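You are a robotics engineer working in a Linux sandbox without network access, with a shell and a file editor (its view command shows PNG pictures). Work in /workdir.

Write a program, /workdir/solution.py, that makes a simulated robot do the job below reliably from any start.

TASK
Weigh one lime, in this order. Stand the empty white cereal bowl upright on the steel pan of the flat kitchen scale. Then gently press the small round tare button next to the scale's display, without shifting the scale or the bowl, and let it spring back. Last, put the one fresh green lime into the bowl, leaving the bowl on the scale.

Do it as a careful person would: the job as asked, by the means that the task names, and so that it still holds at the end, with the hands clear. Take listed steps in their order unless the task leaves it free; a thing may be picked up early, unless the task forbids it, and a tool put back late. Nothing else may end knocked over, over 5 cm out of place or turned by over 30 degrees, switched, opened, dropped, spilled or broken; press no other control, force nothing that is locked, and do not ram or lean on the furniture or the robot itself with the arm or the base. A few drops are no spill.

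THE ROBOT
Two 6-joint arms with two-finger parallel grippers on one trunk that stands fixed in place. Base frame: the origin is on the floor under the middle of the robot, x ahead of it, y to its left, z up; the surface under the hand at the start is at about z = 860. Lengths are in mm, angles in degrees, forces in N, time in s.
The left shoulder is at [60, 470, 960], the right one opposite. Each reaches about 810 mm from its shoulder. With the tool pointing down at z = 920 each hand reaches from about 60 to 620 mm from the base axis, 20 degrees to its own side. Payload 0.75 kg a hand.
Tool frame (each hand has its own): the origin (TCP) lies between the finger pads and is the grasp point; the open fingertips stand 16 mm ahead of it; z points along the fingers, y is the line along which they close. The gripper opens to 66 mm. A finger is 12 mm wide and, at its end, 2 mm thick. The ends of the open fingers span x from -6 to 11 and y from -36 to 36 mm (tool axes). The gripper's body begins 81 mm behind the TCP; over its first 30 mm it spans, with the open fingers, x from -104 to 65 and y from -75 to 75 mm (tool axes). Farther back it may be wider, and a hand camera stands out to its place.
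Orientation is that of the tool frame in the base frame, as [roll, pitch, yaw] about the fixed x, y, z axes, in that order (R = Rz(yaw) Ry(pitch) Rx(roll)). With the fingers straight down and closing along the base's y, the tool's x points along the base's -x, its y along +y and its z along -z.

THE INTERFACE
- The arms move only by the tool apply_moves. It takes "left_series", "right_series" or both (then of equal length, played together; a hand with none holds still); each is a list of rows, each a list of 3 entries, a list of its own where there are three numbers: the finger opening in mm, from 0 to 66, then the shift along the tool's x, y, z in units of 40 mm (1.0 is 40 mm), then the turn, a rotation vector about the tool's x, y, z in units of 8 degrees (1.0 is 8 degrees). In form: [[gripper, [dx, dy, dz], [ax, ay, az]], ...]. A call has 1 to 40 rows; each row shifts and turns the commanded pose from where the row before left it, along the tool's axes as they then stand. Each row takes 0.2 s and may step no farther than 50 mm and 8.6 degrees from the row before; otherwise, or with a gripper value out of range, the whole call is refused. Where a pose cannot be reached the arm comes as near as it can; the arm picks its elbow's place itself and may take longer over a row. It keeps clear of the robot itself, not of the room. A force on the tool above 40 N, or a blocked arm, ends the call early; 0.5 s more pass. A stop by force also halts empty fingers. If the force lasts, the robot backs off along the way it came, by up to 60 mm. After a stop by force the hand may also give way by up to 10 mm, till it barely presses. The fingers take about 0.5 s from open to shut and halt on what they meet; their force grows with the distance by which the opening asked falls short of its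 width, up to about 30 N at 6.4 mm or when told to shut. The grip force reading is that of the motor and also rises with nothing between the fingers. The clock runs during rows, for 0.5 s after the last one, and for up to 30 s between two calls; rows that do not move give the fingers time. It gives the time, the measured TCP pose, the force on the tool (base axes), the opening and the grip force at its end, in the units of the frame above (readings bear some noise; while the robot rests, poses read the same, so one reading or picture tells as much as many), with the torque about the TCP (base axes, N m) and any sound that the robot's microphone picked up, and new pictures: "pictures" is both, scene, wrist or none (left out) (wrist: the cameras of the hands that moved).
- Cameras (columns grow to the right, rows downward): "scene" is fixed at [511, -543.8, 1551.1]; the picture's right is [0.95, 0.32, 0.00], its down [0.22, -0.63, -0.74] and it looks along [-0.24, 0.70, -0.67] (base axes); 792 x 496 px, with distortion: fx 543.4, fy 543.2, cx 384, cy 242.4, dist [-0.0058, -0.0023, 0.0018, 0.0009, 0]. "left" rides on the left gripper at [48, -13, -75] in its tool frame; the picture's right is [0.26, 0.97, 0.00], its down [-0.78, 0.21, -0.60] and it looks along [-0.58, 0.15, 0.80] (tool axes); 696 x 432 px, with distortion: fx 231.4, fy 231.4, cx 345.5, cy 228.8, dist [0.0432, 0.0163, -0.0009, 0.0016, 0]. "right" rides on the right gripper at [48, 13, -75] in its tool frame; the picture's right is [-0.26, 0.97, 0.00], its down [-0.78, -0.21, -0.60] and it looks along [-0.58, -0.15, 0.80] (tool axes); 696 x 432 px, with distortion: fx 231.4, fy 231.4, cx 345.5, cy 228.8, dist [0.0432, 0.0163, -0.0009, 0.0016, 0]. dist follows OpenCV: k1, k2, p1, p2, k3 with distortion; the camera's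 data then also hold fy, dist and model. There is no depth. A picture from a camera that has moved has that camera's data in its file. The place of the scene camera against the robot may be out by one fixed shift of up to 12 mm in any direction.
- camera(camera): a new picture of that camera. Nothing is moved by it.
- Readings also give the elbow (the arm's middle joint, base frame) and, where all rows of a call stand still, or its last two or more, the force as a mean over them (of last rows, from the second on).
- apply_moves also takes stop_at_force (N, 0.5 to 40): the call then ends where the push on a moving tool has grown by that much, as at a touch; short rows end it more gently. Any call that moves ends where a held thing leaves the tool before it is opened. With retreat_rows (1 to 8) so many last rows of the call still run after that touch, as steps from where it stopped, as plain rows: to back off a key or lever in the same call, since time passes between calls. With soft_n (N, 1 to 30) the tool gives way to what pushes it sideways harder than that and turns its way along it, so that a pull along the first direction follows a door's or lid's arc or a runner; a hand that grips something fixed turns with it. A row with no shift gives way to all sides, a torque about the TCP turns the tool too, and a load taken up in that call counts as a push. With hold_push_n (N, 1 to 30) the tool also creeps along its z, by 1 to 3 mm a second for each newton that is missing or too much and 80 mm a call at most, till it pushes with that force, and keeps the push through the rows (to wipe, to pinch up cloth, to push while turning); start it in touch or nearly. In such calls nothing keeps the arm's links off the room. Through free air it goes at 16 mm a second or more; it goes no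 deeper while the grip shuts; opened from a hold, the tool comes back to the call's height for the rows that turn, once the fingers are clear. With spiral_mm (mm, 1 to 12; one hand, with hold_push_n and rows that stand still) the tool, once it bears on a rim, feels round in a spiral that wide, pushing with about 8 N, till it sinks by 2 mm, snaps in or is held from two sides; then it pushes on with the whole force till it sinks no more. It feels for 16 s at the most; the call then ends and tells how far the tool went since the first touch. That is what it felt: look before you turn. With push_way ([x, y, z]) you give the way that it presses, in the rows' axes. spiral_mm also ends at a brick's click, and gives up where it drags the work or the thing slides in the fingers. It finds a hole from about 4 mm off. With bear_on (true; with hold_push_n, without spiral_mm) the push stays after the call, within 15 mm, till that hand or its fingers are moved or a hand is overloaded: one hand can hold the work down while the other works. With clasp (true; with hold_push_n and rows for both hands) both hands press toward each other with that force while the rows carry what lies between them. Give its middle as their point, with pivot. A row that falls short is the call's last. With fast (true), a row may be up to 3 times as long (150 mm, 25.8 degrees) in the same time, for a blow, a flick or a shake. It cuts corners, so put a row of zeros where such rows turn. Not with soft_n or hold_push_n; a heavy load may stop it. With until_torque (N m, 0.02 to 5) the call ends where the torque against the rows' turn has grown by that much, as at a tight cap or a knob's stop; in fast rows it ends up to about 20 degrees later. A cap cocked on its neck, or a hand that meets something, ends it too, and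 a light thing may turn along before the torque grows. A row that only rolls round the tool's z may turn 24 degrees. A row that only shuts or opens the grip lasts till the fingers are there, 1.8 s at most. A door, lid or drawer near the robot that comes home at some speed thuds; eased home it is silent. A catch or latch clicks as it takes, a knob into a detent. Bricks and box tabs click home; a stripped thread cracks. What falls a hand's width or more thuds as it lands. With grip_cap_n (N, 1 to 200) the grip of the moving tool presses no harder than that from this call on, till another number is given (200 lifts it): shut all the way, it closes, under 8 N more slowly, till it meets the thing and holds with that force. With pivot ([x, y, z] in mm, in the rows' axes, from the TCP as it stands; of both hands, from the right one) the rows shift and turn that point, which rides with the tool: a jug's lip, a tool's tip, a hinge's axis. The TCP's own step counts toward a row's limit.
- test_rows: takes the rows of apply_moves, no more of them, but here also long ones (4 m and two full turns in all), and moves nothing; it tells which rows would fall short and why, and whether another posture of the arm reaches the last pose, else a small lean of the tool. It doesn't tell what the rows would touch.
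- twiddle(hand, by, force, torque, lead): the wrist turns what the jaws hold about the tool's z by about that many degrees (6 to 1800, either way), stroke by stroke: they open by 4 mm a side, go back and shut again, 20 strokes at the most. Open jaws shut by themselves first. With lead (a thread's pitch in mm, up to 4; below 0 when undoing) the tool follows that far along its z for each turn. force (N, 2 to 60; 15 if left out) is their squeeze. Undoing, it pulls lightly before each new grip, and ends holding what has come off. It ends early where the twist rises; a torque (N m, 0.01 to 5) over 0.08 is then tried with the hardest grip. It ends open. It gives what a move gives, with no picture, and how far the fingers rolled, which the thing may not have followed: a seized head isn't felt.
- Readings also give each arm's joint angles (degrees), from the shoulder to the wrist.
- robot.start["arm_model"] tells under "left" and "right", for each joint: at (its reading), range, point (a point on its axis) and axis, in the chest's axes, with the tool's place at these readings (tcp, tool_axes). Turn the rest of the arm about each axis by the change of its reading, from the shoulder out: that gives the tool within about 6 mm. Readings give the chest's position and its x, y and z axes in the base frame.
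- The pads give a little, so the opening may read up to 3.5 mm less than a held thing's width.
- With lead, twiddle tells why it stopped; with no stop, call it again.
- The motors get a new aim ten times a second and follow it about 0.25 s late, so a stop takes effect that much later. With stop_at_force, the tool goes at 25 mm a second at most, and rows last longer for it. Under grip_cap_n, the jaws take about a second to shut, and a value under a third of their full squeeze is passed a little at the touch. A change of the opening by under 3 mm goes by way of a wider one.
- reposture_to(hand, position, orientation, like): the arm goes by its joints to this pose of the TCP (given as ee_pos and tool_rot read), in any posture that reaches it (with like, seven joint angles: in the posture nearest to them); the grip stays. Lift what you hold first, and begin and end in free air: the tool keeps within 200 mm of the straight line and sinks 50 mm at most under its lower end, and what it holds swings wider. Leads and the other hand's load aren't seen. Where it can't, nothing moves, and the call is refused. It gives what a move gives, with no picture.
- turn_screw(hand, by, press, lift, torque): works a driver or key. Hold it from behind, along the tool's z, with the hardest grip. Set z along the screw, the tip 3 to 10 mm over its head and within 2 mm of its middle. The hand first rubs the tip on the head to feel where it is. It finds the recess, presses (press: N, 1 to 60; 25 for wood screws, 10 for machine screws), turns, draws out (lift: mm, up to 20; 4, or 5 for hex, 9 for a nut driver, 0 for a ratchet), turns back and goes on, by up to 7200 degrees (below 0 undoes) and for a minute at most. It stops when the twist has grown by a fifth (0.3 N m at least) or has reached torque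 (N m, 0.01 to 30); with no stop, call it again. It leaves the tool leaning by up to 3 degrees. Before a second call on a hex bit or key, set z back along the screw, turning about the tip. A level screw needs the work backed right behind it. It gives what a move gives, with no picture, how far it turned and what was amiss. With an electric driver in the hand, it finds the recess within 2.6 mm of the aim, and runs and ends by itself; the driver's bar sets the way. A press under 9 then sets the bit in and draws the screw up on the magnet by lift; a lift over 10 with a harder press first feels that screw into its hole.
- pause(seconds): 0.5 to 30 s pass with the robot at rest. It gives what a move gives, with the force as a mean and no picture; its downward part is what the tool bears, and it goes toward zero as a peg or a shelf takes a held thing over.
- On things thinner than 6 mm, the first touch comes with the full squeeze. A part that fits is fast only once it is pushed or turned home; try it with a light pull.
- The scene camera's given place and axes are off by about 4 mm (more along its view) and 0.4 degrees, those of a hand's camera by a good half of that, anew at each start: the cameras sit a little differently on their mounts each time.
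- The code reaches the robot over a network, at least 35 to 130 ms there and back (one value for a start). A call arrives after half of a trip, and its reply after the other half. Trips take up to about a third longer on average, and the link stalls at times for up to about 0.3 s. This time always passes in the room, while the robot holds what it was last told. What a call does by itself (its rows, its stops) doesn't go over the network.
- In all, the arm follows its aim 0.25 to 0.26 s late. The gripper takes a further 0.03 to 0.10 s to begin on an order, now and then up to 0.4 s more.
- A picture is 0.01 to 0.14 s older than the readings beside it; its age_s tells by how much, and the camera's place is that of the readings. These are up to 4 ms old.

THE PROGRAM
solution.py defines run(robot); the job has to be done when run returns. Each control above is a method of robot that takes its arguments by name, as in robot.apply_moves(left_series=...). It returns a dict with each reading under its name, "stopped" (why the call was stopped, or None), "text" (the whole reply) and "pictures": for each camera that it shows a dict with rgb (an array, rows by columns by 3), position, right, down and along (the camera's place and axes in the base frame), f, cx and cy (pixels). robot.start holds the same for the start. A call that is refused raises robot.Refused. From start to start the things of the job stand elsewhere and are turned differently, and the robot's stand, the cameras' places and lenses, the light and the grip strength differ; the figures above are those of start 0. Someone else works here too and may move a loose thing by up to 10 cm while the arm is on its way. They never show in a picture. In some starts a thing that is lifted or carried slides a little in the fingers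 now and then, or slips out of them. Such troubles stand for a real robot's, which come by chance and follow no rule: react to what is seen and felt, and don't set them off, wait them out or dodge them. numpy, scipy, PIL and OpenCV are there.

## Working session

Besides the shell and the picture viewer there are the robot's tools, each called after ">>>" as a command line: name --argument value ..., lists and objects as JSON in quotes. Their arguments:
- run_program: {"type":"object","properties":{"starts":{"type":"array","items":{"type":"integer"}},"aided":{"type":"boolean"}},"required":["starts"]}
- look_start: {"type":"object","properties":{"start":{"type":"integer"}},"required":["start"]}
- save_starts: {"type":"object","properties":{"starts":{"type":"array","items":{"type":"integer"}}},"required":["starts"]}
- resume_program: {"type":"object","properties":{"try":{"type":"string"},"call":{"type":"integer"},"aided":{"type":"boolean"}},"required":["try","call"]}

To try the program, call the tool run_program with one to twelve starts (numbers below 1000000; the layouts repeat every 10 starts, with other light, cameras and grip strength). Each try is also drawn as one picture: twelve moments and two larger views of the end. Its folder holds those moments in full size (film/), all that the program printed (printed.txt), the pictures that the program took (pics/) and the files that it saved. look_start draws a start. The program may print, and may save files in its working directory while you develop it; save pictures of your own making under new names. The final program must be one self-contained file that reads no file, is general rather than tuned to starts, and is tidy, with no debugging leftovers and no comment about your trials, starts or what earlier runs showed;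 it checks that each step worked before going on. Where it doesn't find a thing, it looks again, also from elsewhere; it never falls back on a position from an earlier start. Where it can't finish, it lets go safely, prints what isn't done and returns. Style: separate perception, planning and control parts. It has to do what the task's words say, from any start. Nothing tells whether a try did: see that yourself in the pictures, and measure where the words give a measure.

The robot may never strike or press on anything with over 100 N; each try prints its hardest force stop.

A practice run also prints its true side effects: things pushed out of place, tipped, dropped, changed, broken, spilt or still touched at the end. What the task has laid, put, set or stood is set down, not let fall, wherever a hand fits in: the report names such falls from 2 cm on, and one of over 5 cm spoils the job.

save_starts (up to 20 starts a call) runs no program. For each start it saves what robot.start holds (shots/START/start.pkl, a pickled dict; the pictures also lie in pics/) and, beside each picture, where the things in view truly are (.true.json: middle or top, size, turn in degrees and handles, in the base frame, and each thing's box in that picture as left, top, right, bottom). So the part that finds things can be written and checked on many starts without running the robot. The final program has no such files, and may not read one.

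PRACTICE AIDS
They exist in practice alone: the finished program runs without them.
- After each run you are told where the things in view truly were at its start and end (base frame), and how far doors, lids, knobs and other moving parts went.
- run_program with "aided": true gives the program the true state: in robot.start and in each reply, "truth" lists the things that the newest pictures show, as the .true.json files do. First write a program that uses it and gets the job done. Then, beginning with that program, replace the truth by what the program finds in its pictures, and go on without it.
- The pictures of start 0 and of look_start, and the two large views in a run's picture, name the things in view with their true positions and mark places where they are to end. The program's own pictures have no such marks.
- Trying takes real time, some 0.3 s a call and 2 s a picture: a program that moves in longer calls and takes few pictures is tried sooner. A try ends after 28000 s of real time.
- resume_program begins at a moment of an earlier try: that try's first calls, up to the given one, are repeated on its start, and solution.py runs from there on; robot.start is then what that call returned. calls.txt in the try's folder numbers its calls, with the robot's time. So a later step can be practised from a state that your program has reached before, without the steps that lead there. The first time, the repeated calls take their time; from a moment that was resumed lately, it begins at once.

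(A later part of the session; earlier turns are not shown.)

View /workdir/dev/ends_028.png

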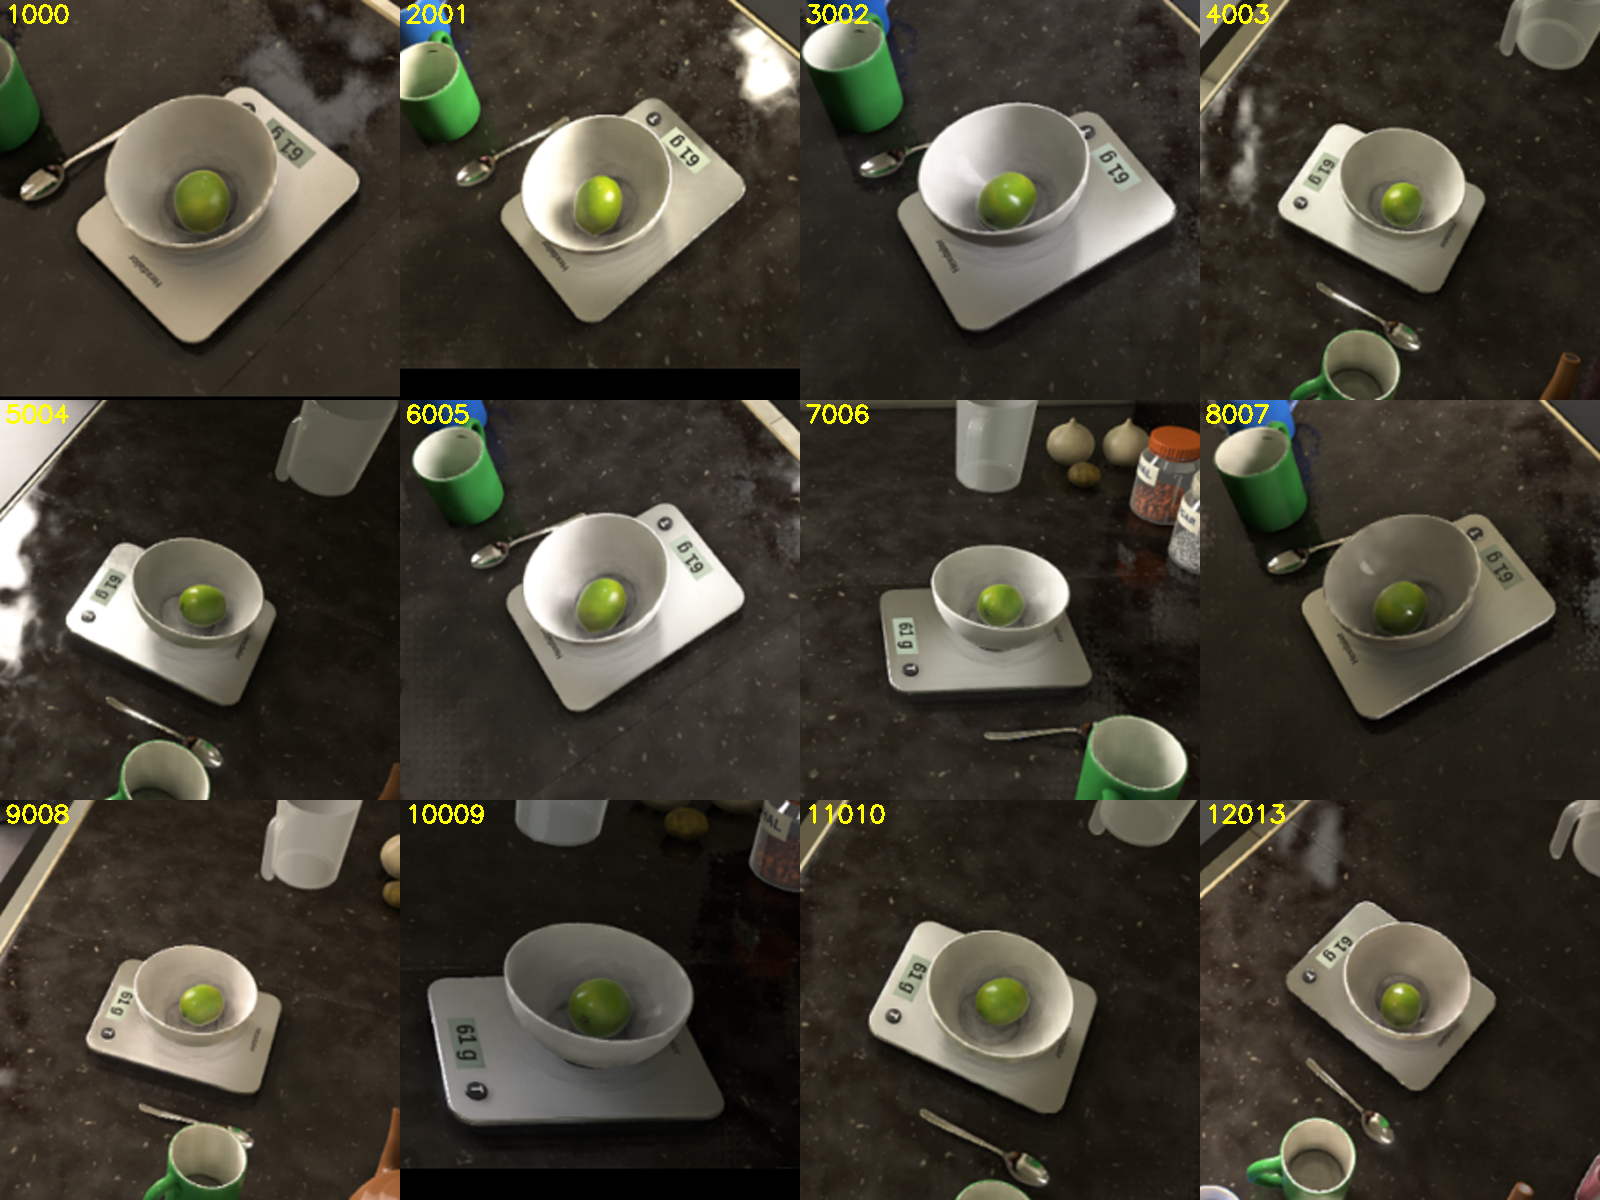

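```bash
cd /workdir && sed -n 420,800p solution.py
```

```text
def track_scale(view, last, radius=60, twist=9):
    return match_near(view, scale_outline, last, radius, last.yaw + np.arange(-twist, twist + 1, 3))


def track_bowl(view, last):
    return match_near(view, bowl_outline, last, 90)


def track_bowl_past_lime(view, last):
    """As track_bowl, for a hand that holds the lime."""
    return track_bowl(view.without(view.pivot + 36 * STAR), last)


def find_carried_bowl(view, expected, heading):
    """The bowl in the fingers, put at its expected height; it may droop on its far side, along the heading."""
    droops = (Pose(expected.position - 1.3 * droop * UP, 0, droop * level(heading + 90)[:2]) for droop in (2, 11, 20))
    bowl = best_of(match(view, bowl_outline, around, 50) for around in droops)
    return bowl and replace(bowl, position=view.point_at(view.project(bowl.position), expected.position[2]))


def find_scale(view, last):
    everywhere = Pose(WORK_CENTRE + SCALE_HEIGHT * UP)
    return last and track_scale(view, last) or match(view, scale_outline, everywhere, WORK_RADIUS, range(-180, 180, 4))


def find_upright_bowl(view):
    """The bowl's rim, on the counter or on the scale."""
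    rims = (Pose(WORK_CENTRE + (BOWL_HEIGHT + rise) * UP) for rise in (0, SCALE_HEIGHT))
    return best_of(match(view, bowl_outline, around, WORK_RADIUS) for around in rims)


def find_leaning_bowl(view, scale):
    """The rim of a bowl that has come to rest on the scale's edge, and so leans away from the scale."""
    points, tangents = rounded_box(np.zeros(3), np.add(SCALE_HALF, 45), 60.0, 60.0)
    rims = (Pose(scale.place(point) + (BOWL_HEIGHT - 12) * UP, 0, lean * (scale.axes @ tangent)[:2])
            for point, tangent in zip(points, tangents) for lean in (10, 21))
    return best_of((match(view, bowl_outline, around, 50) for around in rims), support=0.8)


def find_scale_and_bowl(view, last_scale):
    """Both sightings, either of which may be None; the scale levels the view and settles the bowl's distance."""
    bowl = find_upright_bowl(view)
    scale = find_scale(view.without(bowl.place(BOWL_SURFACE)) if bowl else view, last_scale)
    if scale:
        view.tilt = scale.tilt
    if scale and not (bowl and bowl.support > 0.8):
        leaning = find_leaning_bowl(view, scale)
        bowl = leaning if leaning and np.linalg.norm(leaning.slant) > 4 else bowl
    if scale and bowl and np.linalg.norm(bowl.slant) < 1:
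        pixel, rim_z = view.project(bowl.position, bowl.tilt), scale.position[2] + BOWL_HEIGHT
        on_scale = view.point_at(pixel, rim_z)
        bowl.position = on_scale if over_scale(on_scale, scale) else view.point_at(pixel, rim_z - SCALE_HEIGHT)
    return scale, bowl


def lime_patches(view):
    """The middle pixels of the strongly yellow-green patches; fainter ones are reflections."""
    hue, saturation, value = cv2.split(cv2.cvtColor(cv2.GaussianBlur(view.rgb, (0, 0), 0.8), cv2.COLOR_RGB2HSV))
    chroma = saturation * value * ((hue > 52) & (hue < 92) & (saturation > 0.3))
    mask = cv2.morphologyEx((chroma > 0.13).astype(np.uint8), cv2.MORPH_OPEN, np.ones((3, 3)))
    _, labels, stats, _ = cv2.connectedComponentsWithStats(mask)
    areas = stats[1:, cv2.CC_STAT_AREA]
    patches = [labels == 1 + k for k in np.argsort(-areas)[:4] if areas[k] >= 60]
    strengths = [np.percentile(chroma[patch], 85) for patch in patches]
    return [cv2.minEnclosingCircle(np.argwhere(patch & (chroma > 0.5 * strength))[:, ::-1].copy())[0]
            for patch, strength in zip(patches, strengths) if strength > max(0.19, 0.6 * max(strengths))]


def match_lime(view, guesses):
    fits = [fit_outline(view, lime_outline, Pose(guess, yaw), 3 + 7 * view.pixels_per_mm(guess), 4.0, 60.0, 0.01)
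            for guess in guesses for yaw in (0.0, 60.0, 120.0)]
    return best_of(fits, support=0.6, seen=0.4)


def track_lime(view, last):
    guesses = (view.point_at(pixel, last.position[2]) for pixel in lime_patches(view))
    return match_lime(view, [guess for guess in guesses if gap(guess, last.position) < 130])


def find_lime(view, scale, bowl):
    """The lime where it rests: in the bowl, on the scale or on the counter."""
    def resting_place(pixel):
        if gap(view.point_at(pixel, bowl.position[2]), bowl.position) < BOWL_RADIUS:
            return view.point_at(pixel, bowl.position[2] - LIME_DEPTH_IN_BOWL)
        on_scale = view.point_at(pixel, scale.position[2] + LIME_RADII[2])
        return on_scale if over_scale(on_scale, scale) else view.point_at(pixel, on_scale[2] - SCALE_HEIGHT)

    guesses = map(resting_place, lime_patches(view))
    return match_lime(view, [guess for guess in guesses if gap(guess, WORK_CENTRE) < 1.4 * WORK_RADIUS])


def reads_zero(view, scale):
    """Whether the display's text is as short as a lone zero with its unit; None where it can't be read."""
    cell = 0.5
    display = Pose(scale.place(DISPLAY_CENTRE), scale.yaw)
    flat, valid, _ = laid_flat(view, display, np.subtract(DISPLAY_HALF, 2.5), cell)
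    light = flat[..., 0]
    paper, ink = np.percentile(light, [80, 3])
    columns = np.flatnonzero((light < (paper + ink) / 2).sum(0) >= 3)
    if valid.mean() < 0.9 or paper - ink < 15 or len(columns) < 10:
        return None
    return bool(np.ptp(columns) * cell < 1.2 * ZERO_TEXT_WIDTH)


# ----------------------------------------------------------------------------------------------------
# Planning
# ----------------------------------------------------------------------------------------------------

EASY_STRETCH = 588.0
FULL_STRETCH = 599.0
MAX_SPIN = 160.0
FULL_ROLL = 167.0
TCP = np.zeros(3)
LIME_IN_HAND = np.array([3.0, 0.0, 6.0])
PAD_CENTRE = np.array([5.0, 0.0, 0.0])
RIM_GRIP_RADIUS = 70.0
RIM_GRIP_DEPTH = 20.0
RIM_OPENING = 56.0
BOWL_CARRY_HEIGHT = 66.0
BOWL_HOVER_HEIGHT = 42.0
LIME_CARRY_HEIGHT = 62.0
RELEASE_OPENING = 54.0


def bearing(side, point):
    x, y, _ = point - SHOULDERS[side]
    return math.degrees(math.atan2(y, x))


def outward(side):
    return 1 if side == "left" else -1


def reaching(side, target, held, lean, spin, swing=0.0):
    """The pose that brings the tool point held to the target, the fingers leaning away from the shoulder.

    With no spin the camera is on the shoulder's side; swing turns the whole hand about the vertical.
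    """
    heading = bearing(side, target) + swing
    pose = HandPose(np.zeros(3), heading - spin, lean * level(heading - 90)[:2])
    return pose.shifted(target - pose.place(held))


def stretch(hand, pose):
    return np.linalg.norm(pose.tilted(hand.tilt).place(WRIST) - SHOULDERS[hand.side])


def reachable(hand, pose):
    """Whether the arm stays well bent; a stretched arm's friction reads as force, so lean is spent first."""
    return stretch(hand, pose) <= hand.stretch_limit - np.interp(np.linalg.norm(pose.slant), (20, 38), (20, 0))


def within_reach(side, pose):
    """The pose, drawn in and rolled back as far as the arm's length and the wrist's end stops ask."""
    offset = pose.place(WRIST) - SHOULDERS[side]
    excess = math.hypot(*offset[:2]) - math.sqrt(max(FULL_STRETCH ** 2 - offset[2] ** 2, 0))
    heading = bearing(side, pose.place(WRIST))
    yaw = heading + np.clip(pose.yaw - heading, -FULL_ROLL, FULL_ROLL)
    return replace(pose, yaw=yaw).shifted(-max(excess, 0) * unit(offset * [1, 1, 0]))


def best_side(*needs):
    """The arm with the least far to reach, for (point, extra length that its pose asks) pairs."""
    return min(SHOULDERS, key=lambda side: max(gap(point, SHOULDERS[side]) + extra for point, extra in needs))


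def parking_pose(side):
    """Drawn back behind the counter's edge, out of the other arm's way and the scene camera's view."""
    return HandPose(np.array([150.0, 235.0 * outward(side), 1120.0]), -115.0 * outward(side))


def lookout_poses(side):
    places = (((330, 160), 0), ((400, 20), 0), ((380, 300), 40), ((330, 160), -70), ((330, 160), 70))
    return [reaching(side, np.array([x, y * outward(side), 1090.0]), TCP, 10, spin * outward(side))
            for (x, y), spin in places]


def hand_points(opening):
    """Points on the fingers, the camera and the face of the gripper's body."""
    sections = np.array([[(x, side * (opening / 2 + y), z) for x in xs for y in (0, thickness) for side in (-1, 1)]
                         for z, xs, thickness in ((16, (-4, 10), 2), (-55, (-13, 32), 26), (-81, (-20, 32), 42))])
    fingers = [np.linspace(sections[0], sections[1], 10), np.linspace(sections[1], sections[2], 4)]
    camera = [(x, y, -66) for x in (42, 60) for y in (-22, 0, 22)]
    body = [(x, y, -81) for x in np.linspace(-104, 65, 9) for y in np.linspace(-75, 75, 8)]
    return np.vstack([*np.concatenate(fingers), camera, body])


def room_to_bowl(points, bowl):
    local = bowl.local(points)
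    wall = np.concatenate([np.linspace(a, b, 3) for a, b in zip(BOWL_WALL, BOWL_WALL[1:])])
    return np.linalg.norm(np.c_[np.hypot(local[:, 0], local[:, 1]), local[:, 2]][:, None] - wall, axis=-1).min()


def room_to_scale(points, scale):
    local = scale.local(points)
    return np.linalg.norm(np.maximum(np.c_[np.abs(local[:, :2]) - SCALE_HALF, local[:, 2]], 0), axis=1).min()


def swept(pose, points):
    """The hand's points along the last stretch of its way in."""
    return np.vstack([pose.backed(distance).place(points) for distance in (0, 20, 45)])


def best_option(options):
    """The pose of the best (merit, pose) pair, or None."""
    return max(options, key=lambda option: option[0], default=(0, None))[1]


def rim_grip(side, bowl, around=0.0):
    """The fingers astride the bowl's wall and along it, so many degrees around from the shoulder's side."""
    heading = bearing(side, bowl.position) + around
    upright = HandPose(np.zeros(3), heading - 90 * outward(side), WALL_SLOPE * level(heading - 90)[:2])
    tipped = Pose(bowl.position, 0, bowl.slant)
    axes = tipped.axes @ upright.axes
    target = tipped.place(-RIM_GRIP_RADIUS * level(heading) - RIM_GRIP_DEPTH * UP)
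    return HandPose.from_axes(target - axes @ PAD_CENTRE, axes, upright.yaw)


def bowl_in_hand(hand):
    """Where a rim grip holds the bowl's middle, and the heading from the fingers to it."""
    pose = hand.reading.tilted(-hand.tilt)
    heading = pose.yaw + 90 * outward(hand.side)
    return Pose(pose.place(PAD_CENTRE) + RIM_GRIP_RADIUS * level(heading) + RIM_GRIP_DEPTH * UP), heading


def plan_bowl_grip(hand, bowl, scale):
    """A rim grip on the shoulder's side, or farther around where the hand has no room there."""
    points, options = hand_points(RIM_OPENING), []
    for around in (0, -20, 20, -40, 40, -60, 60):
        pose = rim_grip(hand.side, bowl, around)
        if stretch(hand, pose) <= EASY_STRETCH:
            way = swept(pose, points)
            room = min(room_to_scale(way, scale), way[:, 2].min() - scale.position[2] + SCALE_HEIGHT)
            options.append((min(room, 14) - abs(around) / 8, pose))
    return best_option(options)


def lime_side(lime, goal):
    return best_side((lime.position, 80), (goal, 0))


def bowl_place(scale, lime):
    """The pan's middle, or a little short of it where the lime's arm would have far to reach."""
    place = scale.place(PAN_CENTRE) + BOWL_HEIGHT * UP
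    if lime:
        side = lime_side(lime, place)
        place = place - np.clip(gap(place, SHOULDERS[side]) - 670, 0, 11) * level(bearing(side, place))
    return Pose(place)


def plan_bowl_carry(start, goal):
    """Level and well clear of the scale's edge, then down a little over the pan."""
    past_edge = start.toward(goal, 0.6).at_height(goal.position[2] + BOWL_CARRY_HEIGHT)
    return past_edge, goal.shifted(BOWL_HOVER_HEIGHT * UP)


def plan_press(hand, scale, bowl):
    """The shut fingertips on the button, with the display in view and the hand clear of the bowl."""
    points, options = hand_points(0), []
    for lean in (22, 12, 30, 38, 46):
        for spin in (0, -40, 40, -80, 80):
            tip = np.array([3 + 4 * math.cos(math.radians(spin)), 0, 16])
            pose = reaching(hand.side, scale.place(BUTTON_TOP), tip, lean, spin)
            if reachable(hand, pose):
                room = room_to_bowl(swept(pose, points), bowl)
                options.append((min(room, 18) - abs(spin) / 10 - abs(lean - 22) / 4, pose))
    return best_option(options)


def plan_lime_grip(hand, lime, scale, bowl):
    """A grip across the lime's short side that keeps the hand off the scale, the bowl and the ground."""
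    points, options = hand_points(FULL_OPENING), []
    heading = bearing(hand.side, lime.position)
    for lean in (8, 0, 16, 24, 32, 40):
        for twist in np.arange(-180.0, 180, 15):
            spin = wrapped(heading - lime.yaw + twist)
            pose = reaching(hand.side, lime.position, LIME_IN_HAND, lean, spin)
            pose = pose.shifted(max(lime.position[2] - LIME_RADII[2] + 9 - pose.place(points)[:, 2].min(), 0) * UP)
            if abs(spin) <= MAX_SPIN and reachable(hand, pose):
                way = swept(pose, points)
                room = min(room_to_bowl(way, bowl), room_to_scale(way, scale))
                lifted = pose.place(LIME_IN_HAND)[2] - lime.position[2]
                bother = abs(wrapped(twist, 180)) / 8 + abs(lean - 8) / 8 + abs(pose.yaw - hand.reading.yaw) / 60
                options.append((min(room, 20) - bother - lifted, pose))
    return best_option(options)


def plan_lime_release(hand, bowl):
    """The lime just over the bowl's floor, the hand as upright as its reach allows.

    The fingers' slim side is turned to the near rim; a swing keeps the wrist's roll off its end stop.
    """
    points = hand_points(RELEASE_OPENING)
    way = math.copysign(1, bearing(hand.side, hand.reading.position) - hand.reading.yaw)
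    floor = bowl.position + 6 * level(bearing(hand.side, bowl.position)) - LIME_DEPTH_IN_BOWL * UP
    for height in range(8, 16):
        target = floor + height * UP
        poses = (reaching(hand.side, target, LIME_IN_HAND, lean, 180 * way, 10 * way) for lean in range(18, 50))
        pose = next((pose for pose in poses if reachable(hand, pose)), None)
        if pose is None or room_to_bowl(pose.place(points), bowl) > 15:
            break
    return pose


def plan_lime_carry(grip, entry, bowl):
    """Low over the counter while the hand turns, and up only just short of the bowl."""
    low = grip.position[2] + LIME_CARRY_HEIGHT
    share = np.clip((gap(grip.position, bowl.position) - 150) / max(gap(grip.position, entry.position), 1), 0, 1)
    if share == 0:
        return (grip.at_height(entry.position[2] + 20),)
    near = replace(grip.toward(entry, share), yaw=entry.yaw)
    return grip.at_height(low), near.at_height(low), near.at_height(entry.position[2] + 15)


def stands_on_pan(bowl, scale, tolerance):
    return gap(bowl.position, scale.place(PAN_CENTRE)) < tolerance and np.linalg.norm(bowl.slant) < 6


def lies_in(lime, bowl):
    return lime is not None and gap(lime.position, bowl.position) < 62 and lime.position[2] < bowl.position[2]


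# ----------------------------------------------------------------------------------------------------
# Control
# ----------------------------------------------------------------------------------------------------

MAX_ROWS = 40
JOINT_SLACK = 28.0
FREE_LAG = 5.0
EMPTY_OPENING = 1.2
FULL_SQUEEZE, FRUIT_SQUEEZE = 200.0, 18.0
CLEAR_Z = 1030.0
LAG_LOW, LAG_HIGH = np.array([-11.0, -11.0, -38.0]), np.array([11.0, 11.0, 18.0])


class Setback(Exception):
    """Something went wrong that another attempt may mend."""


class Arm:
    """One arm. Its rows step a commanded pose, the aim, which the soft joints trail; so that aim is tracked."""

    def __init__(self, robot, side):
        self.robot, self.side = robot, side
        self.tilt, self.doubt = np.zeros(2), TILT_DOUBT
        self.fingers = Sighting(np.zeros(3))
        self.stretch_limit = EASY_STRETCH
        self.taken_from, self.held_width = None, 0.0
        self.heard_click = False
        self._take(robot.start, bearing(side, np.array(robot.start[side + "_ee_pos"])))
        self.aim, self.grip = self.reading, min(max(self.opening, 0.0), FULL_OPENING)
        self._calibrate_camera()

    def _take(self, reply, near_yaw):
        axes = Rotation.from_euler("xyz", reply[self.side + "_tool_rot"], degrees=True).as_matrix()
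        self.reading = HandPose.from_axes(np.array(reply[self.side + "_ee_pos"], float), axes, near_yaw)
        self.opening = reply[self.side + "_gripper_width"]
        self.heard_click |= "click" in str(reply.get("heard"))
        self.reply = reply

    def _calibrate_camera(self):
        """Keeps the best sighting of the open fingers, until one is good."""
        picture = self.reply["pictures"].get(self.side)
        if picture and self.opening > 50 and not self.holding and self.fingers.support < 0.85:
            self.fingers = best_of((self.fingers, find_fingers(picture, self))) or self.fingers

    def _row(self, before, after):
        shift = before.local(after.position) / 40
        twist = Rotation.from_matrix(before.axes.T @ after.axes).as_rotvec(degrees=True) / 8
        return [float(self.grip), shift.tolist(), twist.tolist()]

    def _follow(self, aims, step=25.0, rest=0, pictures="none", **options):
        path = [self.aim]
        for aim in aims:
            start = path[-1]
            angle = math.hypot(aim.yaw - start.yaw, np.linalg.norm(aim.slant - start.slant))
            count = max(1, math.ceil(np.linalg.norm(aim.position - start.position) / step), math.ceil(angle / 7))
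            path += [within_reach(self.side, start.toward(aim, (k + 1) / count)) for k in range(count)]
        path += [path[-1]] * rest
```

```bash
cd /workdir && sed -n 800,1176p solution.py
```

```text
        path += [path[-1]] * rest
        for first in range(0, len(path) - 1, MAX_ROWS):
            part = path[first:first + MAX_ROWS + 1]
            rows = [self._row(before, after) for before, after in zip(part, part[1:])]
            shown = pictures if first + MAX_ROWS + 1 >= len(path) else "none"
            reply = self.robot.apply_moves(**{self.side + "_series": rows}, pictures=shown, **options)
            halt = reply["stopped"] or ("out of reach" if "out of reach" in reply["text"] else None)
            self._take(reply, bearing(self.side, part[-1].position) if halt else part[-1].yaw)
            lag = self.reading.position - part[-1].position
            self.aim = self.reading if halt else part[-1].shifted(lag - np.clip(lag, LAG_LOW, LAG_HIGH))
            if self.taken_from is not None and not self.holding:
                self.taken_from = None
                raise Setback(f"the {self.side} hand lost what it held")
            if halt:
                self.stretch_limit = max(self.stretch_limit - 8, EASY_STRETCH - 24)
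                raise Setback(f"the {self.side} arm was stopped ({halt})")

    def _anchor(self):
        """Commands the aim outright: rows only step it, and the start or a stop leave it uncertain."""
        angles = Rotation.from_matrix(self.aim.axes).as_euler("xyz", degrees=True)
        reply = self.robot.reposture_to(hand=self.side, position=self.aim.position.tolist(),
                                        orientation=angles.tolist(), like=self.reply[self.side + "_joint angles"])
        self._take(reply, self.aim.yaw)

    @property
    def holding(self):
        return self.taken_from is not None and self.opening > EMPTY_OPENING

    @property
    def lag(self):
        return self.reading.position - self.aim.position

    def parts(self):
        """Points that span the fingers, the gripper's body and the forearm."""
        hand = self.reading.place(hand_points(self.opening))
        behind = self.reading.local(hand)[:, 2] < -60
        wrist = self.reading.place(WRIST) + 60 * STAR
        elbow = self.reply[self.side + "_elbow"] + 60 * STAR
        return hand[~behind], np.vstack([hand[behind], wrist]), np.vstack([wrist, elbow])

    def move(self, *poses, step=25.0):
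        """Aims at the poses in turn; the hand ends up to a joint's slack off the last."""
        self._follow([pose.tilted(self.tilt) for pose in poses], step)

    def look(self, *poses, rest=2):
        """Moves, comes to rest and takes a picture."""
        self._follow([pose.tilted(self.tilt) for pose in poses], rest=rest, pictures="wrist")
        self._calibrate_camera()
        return View(self.reply["pictures"][self.side], self)

    def learn_tilt(self, sighting):
        self.tilt, self.doubt = sighting.tilt, 1.2

    def settle(self, pose, tolerance=2.5, allowed=8.0):
        """Comes down to a pose, allowing for the lag and correcting what is left of it.

        It never corrects upward, which would only take up the joints' slack.
        """
        for _ in range(4):
            miss = self.miss(pose)
            self.move(pose.shifted(self.aim.position + miss - pose.position), step=12.0)
            if self.lag[2] > FREE_LAG + 3:
                self._follow([self.aim.shifted(self.lag[2] * UP)])
                break
            if np.linalg.norm(self.miss(pose)) < tolerance:
                break
        if np.linalg.norm(self.miss(pose)) > allowed:
            raise Setback(f"the {self.side} hand was held up on its way in")

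    def miss(self, pose):
        return np.minimum(pose.position - self.reading.position, [np.inf, np.inf, 0])

    def sink(self, depth, over=None):
        """A short step down, steering toward the vertical through a pose."""
        steer = 0.5 * self.miss(over) * [1, 1, 0] if over else 0
        self._follow([self.aim.shifted(steer - depth * UP)], rest=1)

    def touch_down(self, over, step, depth, lag, until=lambda: False):
        """Sinks in steps until the hand is held up, which shows as so much lag."""
        for _ in range(math.ceil(depth / step)):
            self.sink(step, over)
            if until() or self.lag[2] > lag:
                return

    def set_grip(self, opening, **options):
        self.grip = opening
        self._follow([], rest=3, **options)

    def grasp(self, narrowest, widest, squeeze):
        self.set_grip(0.0, grip_cap_n=squeeze)
        if not narrowest < self.opening < widest:
            self.set_grip(min(self.opening + 30, FULL_OPENING))
            raise Setback(f"the {self.side} hand did not get a proper grip")
        self.taken_from, self.held_width = self.reading.tilted(-self.tilt), self.opening

    def release(self, opening):
        self.taken_from = None
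        self.set_grip(opening)

    def withdraw(self, height=CLEAR_Z):
        """Backs out upward. The joints' slack is taken up first, or the hand would start off sideways."""
        if self.aim.position[2] < height:
            lifted = self.aim.shifted(min(JOINT_SLACK, height - self.aim.position[2]) * UP)
            back = -self.aim.axes[:, 2] / -self.aim.axes[2, 2] - UP
            way = UP + back * min(1.0, math.tan(math.radians(WALL_SLOPE)) / max(np.linalg.norm(back), 1e-6))
            self._follow([lifted, lifted.shifted((height - lifted.position[2]) * way)], step=18.0)

    def set_down(self, pose):
        """Lowers what is held until it is borne, at the pose or sooner if it has slid, and lets go of it."""
        self.settle(pose.shifted(24 * UP), tolerance=4.0, allowed=math.inf)
        self.touch_down(pose, step=3.5, depth=60.0, lag=np.clip(self.lag[2], -7, 1.5) + 4.5,
                        until=lambda: self.reading.position[2] < pose.position[2] - 7)
        self.release(min(self.opening + 30, FULL_OPENING))

    def put_back(self):
        """Returns what is held to where it was taken from."""
        home = self.taken_from
        height = max(self.aim.position[2], home.position[2] + 80)
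        if gap(self.reading.position, home.position) > 15:
            self.withdraw(height if self.held_width < 30 else CLEAR_Z)
            self.move(home.at_height(self.aim.position[2]))
        self.set_down(home)

    def park(self):
        goal = parking_pose(self.side)
        if np.linalg.norm(self.aim.position - goal.position) > 20:
            self.withdraw()
            self.grip = FULL_OPENING
            self.move(goal)
            self._anchor()


# ----------------------------------------------------------------------------------------------------
# The job
# ----------------------------------------------------------------------------------------------------

MAX_ROUNDS = 18
STEPS = ("the bowl is not standing on the scale", "the scale is not tared", "the lime is not in the bowl")


class Job:
    """Surveys the counter, does the first step that is not done, and so on until all is seen to be done."""

    def __init__(self, robot):
        self.robot = robot
        self.arms = {side: Arm(robot, side) for side in SHOULDERS}
        self.scale = self.bowl = self.lime = None
        self.offsets = {side: np.zeros(3) for side in SHOULDERS}
        self.tared = False
        self.regrips = 0
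        self.steps_done = 0

    def work(self):
        for rounds_left in reversed(range(MAX_ROUNDS)):
            try:
                self.clear_hands()
                self.survey()
                self.steps_done = self.count_steps_done()
                if self.steps_done == len(STEPS) or not rounds_left:
                    return
                (self.stand_bowl, self.press_tare, self.put_lime)[self.steps_done]()
            except (Setback, self.robot.Refused) as trouble:
                print(f"Setback: {trouble}.")

    def count_steps_done(self):
        if not stands_on_pan(self.bowl, self.scale, 36 if self.tared else 26):
            return 0
        if not self.tared:
            return 1
        return 3 if lies_in(self.lime, self.bowl) else 2

    def clear_hands(self):
        for arm in self.arms.values():
            if arm.holding:
                arm.put_back()
            arm.taken_from = None
            arm.park()

    # Looking

    def scene_view(self):
        return View(self.robot.camera(camera="scene")["pictures"]["scene"])

    def views(self):
        """The scene camera's view, then those of each hand from several places."""
        yield self.scene_view()
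        for arm in self.arms.values():
            for pose in lookout_poses(arm.side):
                yield arm.look(pose)
            arm.park()
        yield self.scene_view()

    def survey(self):
        """Finds the things anew; the lime need not be found until its turn has come."""
        scale = bowl = lime = None
        for view in self.views():
            if not (scale and bowl):
                new_scale, new_bowl = find_scale_and_bowl(view, scale or self.scale)
                scale, bowl = new_scale or scale, new_bowl or bowl
            if scale and bowl:
                lime = find_lime(view, scale, bowl)
                if lime or not self.tared:
                    break
        else:
            raise Setback("the " + ("lime" if scale and bowl else "bowl" if scale else "scale") + " was not found")
        self.scale, self.bowl, self.lime = scale, bowl, lime
        self.clear_hands()

    def as_felt_by(self, arm, thing):
        """A surveyed thing in the frame of an arm's readings."""
        return thing.shifted(self.offsets[arm.side])

    def sight(self, arm, pose, track, last):
        """Looks for a thing from a pose, and from others above it if need be."""
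        for shift in ((0, 0, 0), (-10, 0, -45), (-15, 25, -70), (30, -35, -90)):
            sighting = track(arm.look(pose.shifted(pose.axes @ shift)), last)
            if sighting:
                return sighting
        raise Setback(f"the {arm.side} hand's camera lost sight of its goal")

    @staticmethod
    def planned(arm, pose):
        if pose is None:
            raise Setback(f"the goal is out of the {arm.side} arm's reach")
        return pose

    def close_in(self, arm, track, sighting, plan, distances):
        """Nears a thing in stages with a look at each, and starts over where it has moved.

        Gives the last sighting and the pose planned for it.
        """
        stage = 0
        for _ in range(3 * len(distances)):
            pose = self.planned(arm, plan(sighting))
            if stage == len(distances):
                return sighting, pose
            last, sighting = sighting, self.sight(arm, pose.backed(distances[stage]), track, sighting)
            if stage:
                sighting = steadier(last, sighting)
            if track is not track_lime:
                arm.learn_tilt(sighting)
            if gap(sighting.position, last.position) < (15 if stage else 35):
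                stage += 1
            elif stage:
                arm.withdraw()
                stage = 0
        raise Setback("the goal did not hold still")

    def scale_tracker(self, arm):
        bowl = self.as_felt_by(arm, self.bowl).place(BOWL_SURFACE)
        return lambda view, last: track_scale(view.without(bowl), last)

    def note_offset(self, arm, scale):
        offset = scale.position - self.scale.position
        if np.linalg.norm(offset) > 45:
            raise Setback("the scale was moved")
        self.offsets[arm.side] = offset

    # The steps

    def stand_bowl(self):
        arm = self.arms[best_side((self.bowl.position, 0), (self.scale.place(PAN_CENTRE), 0))]
        scale, _ = self.close_in(arm, self.scale_tracker(arm), self.as_felt_by(arm, self.scale),
                                 lambda scale: plan_bowl_grip(arm, bowl_place(scale, self.lime), scale), (160,))
        self.note_offset(arm, scale)
        arm.grip = RIM_OPENING
        bowl, grip = self.close_in(arm, track_bowl, self.as_felt_by(arm, self.bowl),
                                   lambda bowl: plan_bowl_grip(arm, bowl, scale), (150, 98, 60))
        arm.settle(grip)
        arm.grasp(EMPTY_OPENING, 22.0, FULL_SQUEEZE)
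        self.tared = self.tared and lies_in(self.lime, self.bowl)
        height = max(self.bowl_goal(arm).position[2], grip.position[2]) + BOWL_CARRY_HEIGHT
        lifted = rim_grip(arm.side, Pose(bowl.position)).at_height(height)
        arm.move(grip.at_height(height), lifted, step=15.0)
        self.check_hold(arm)
        arm.set_down(self.carry_bowl(arm, lifted))

    def bowl_goal(self, arm):
        return rim_grip(arm.side, self.as_felt_by(arm, bowl_place(self.scale, self.lime)))

    def inspect_load(self, arm):
        """Sees where the scale is now, and gives how far the bowl hangs aside and how far it droops."""
        offset = self.offsets[arm.side]
        expected, heading = bowl_in_hand(arm)
        expected = expected.shifted(-offset)
        view = self.scene_view().without(*(part - offset for part in arm.parts()))
        bowl = find_carried_bowl(view, expected, heading) or expected
        scale = track_scale(view.without(bowl.place(BOWL_SURFACE)), self.scale, radius=130, twist=24)
        if scale and gap(scale.position, self.scale.position) > 8:
            self.scale = scale
        return bowl.position - expected.position, np.linalg.norm(bowl.slant)

    def check_hold(self, arm):
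        """A bowl that has slid hangs aside or droops, and the fingers stand wider or closer on its wall."""
        aside, droop = self.inspect_load(arm)
        leeway = 2 * self.regrips
        if np.linalg.norm(aside) > 24 or droop > 15 + leeway or abs(arm.opening - arm.held_width) > 4 + leeway:
            self.regrips += 1
            raise Setback("the bowl slid in the fingers")

    def carry_bowl(self, arm, start):
        """Brings the bowl over the pan, wherever that is by now, and gives the pose to set it down at."""
        for _ in range(3):
            scale, goal = self.scale, self.bowl_goal(arm)
            if stretch(arm, goal) > EASY_STRETCH:
                break
            arm.move(*plan_bowl_carry(start, goal), step=15.0)
            aside, _ = self.inspect_load(arm)
            if self.scale is scale:
                return goal.shifted(-np.clip(aside, -12, 12))
            start = goal
        raise Setback("the scale was moved away")

    def press_tare(self):
        arm = self.arms[best_side((self.scale.place(BUTTON_TOP), 0))]
        track = self.scale_tracker(arm)

        def plan(scale):
            return plan_press(arm, scale, self.bowl.shifted(scale.position - self.scale.position))

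        scale, _ = self.close_in(arm, track, self.as_felt_by(arm, self.scale), plan, (130,))
        self.note_offset(arm, scale)
        arm.grip = 0.0
        scale, press = self.close_in(arm, track, scale, plan, (66, 36))
        arm.heard_click = False
        arm.settle(press.shifted(10 * UP), tolerance=3.0)
        arm.touch_down(press, step=2.0, depth=30.0, lag=FREE_LAG + 5, until=lambda: arm.heard_click)
        if arm.heard_click:
            arm.sink(5.0)
        arm.move(press.shifted(115 * UP))
        for _ in range(3):
            view = arm.look(rest=10)
            scale = track(view, scale) or scale
            zero = reads_zero(view, scale)
            if zero:
                break
        self.tared = arm.heard_click if zero is None else zero
        if not self.tared:
            raise Setback("the display did not go to zero")

    def put_lime(self):
        arm = self.arms[lime_side(self.lime, self.bowl.position)]
        scale, bowl, lime = (self.as_felt_by(arm, thing) for thing in (self.scale, self.bowl, self.lime))
        _, grip = self.close_in(arm, track_lime, lime, lambda lime: plan_lime_grip(arm, lime, scale, bowl),
                                (130, 75, 45))
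        arm.settle(grip)
        arm.grasp(35.0, 62.0, FRUIT_SQUEEZE)

        def plan(bowl):
            return plan_lime_release(arm, bowl)

        distances = (110, 72, 42)
        arm.move(*plan_lime_carry(grip, self.planned(arm, plan(bowl)).backed(distances[0]), bowl))
        seen, release = self.close_in(arm, track_bowl_past_lime, bowl, plan, distances)
        if not stands_on_pan(seen, scale, 45):
            raise Setback("the bowl was moved off the pan")
        arm.settle(release, tolerance=6.5, allowed=18.0)
        arm.release(min(max(RELEASE_OPENING, arm.opening + 9), FULL_OPENING))

    def finish(self):
        """Leaves the hands empty and clear, and tells what is not done."""
        for _ in range(3):
            try:
                self.clear_hands()
                break
            except (Setback, self.robot.Refused) as trouble:
                print(f"Setback: {trouble}.")
        if self.steps_done < len(STEPS):
            print("Not done: " + "; ".join(STEPS[self.steps_done:]) + ".")
        else:
            print("Done: the bowl is on the scale, tared, with the lime in it.")


def run(robot):
    job = Job(robot)
    job.work()
    job.finish()
```

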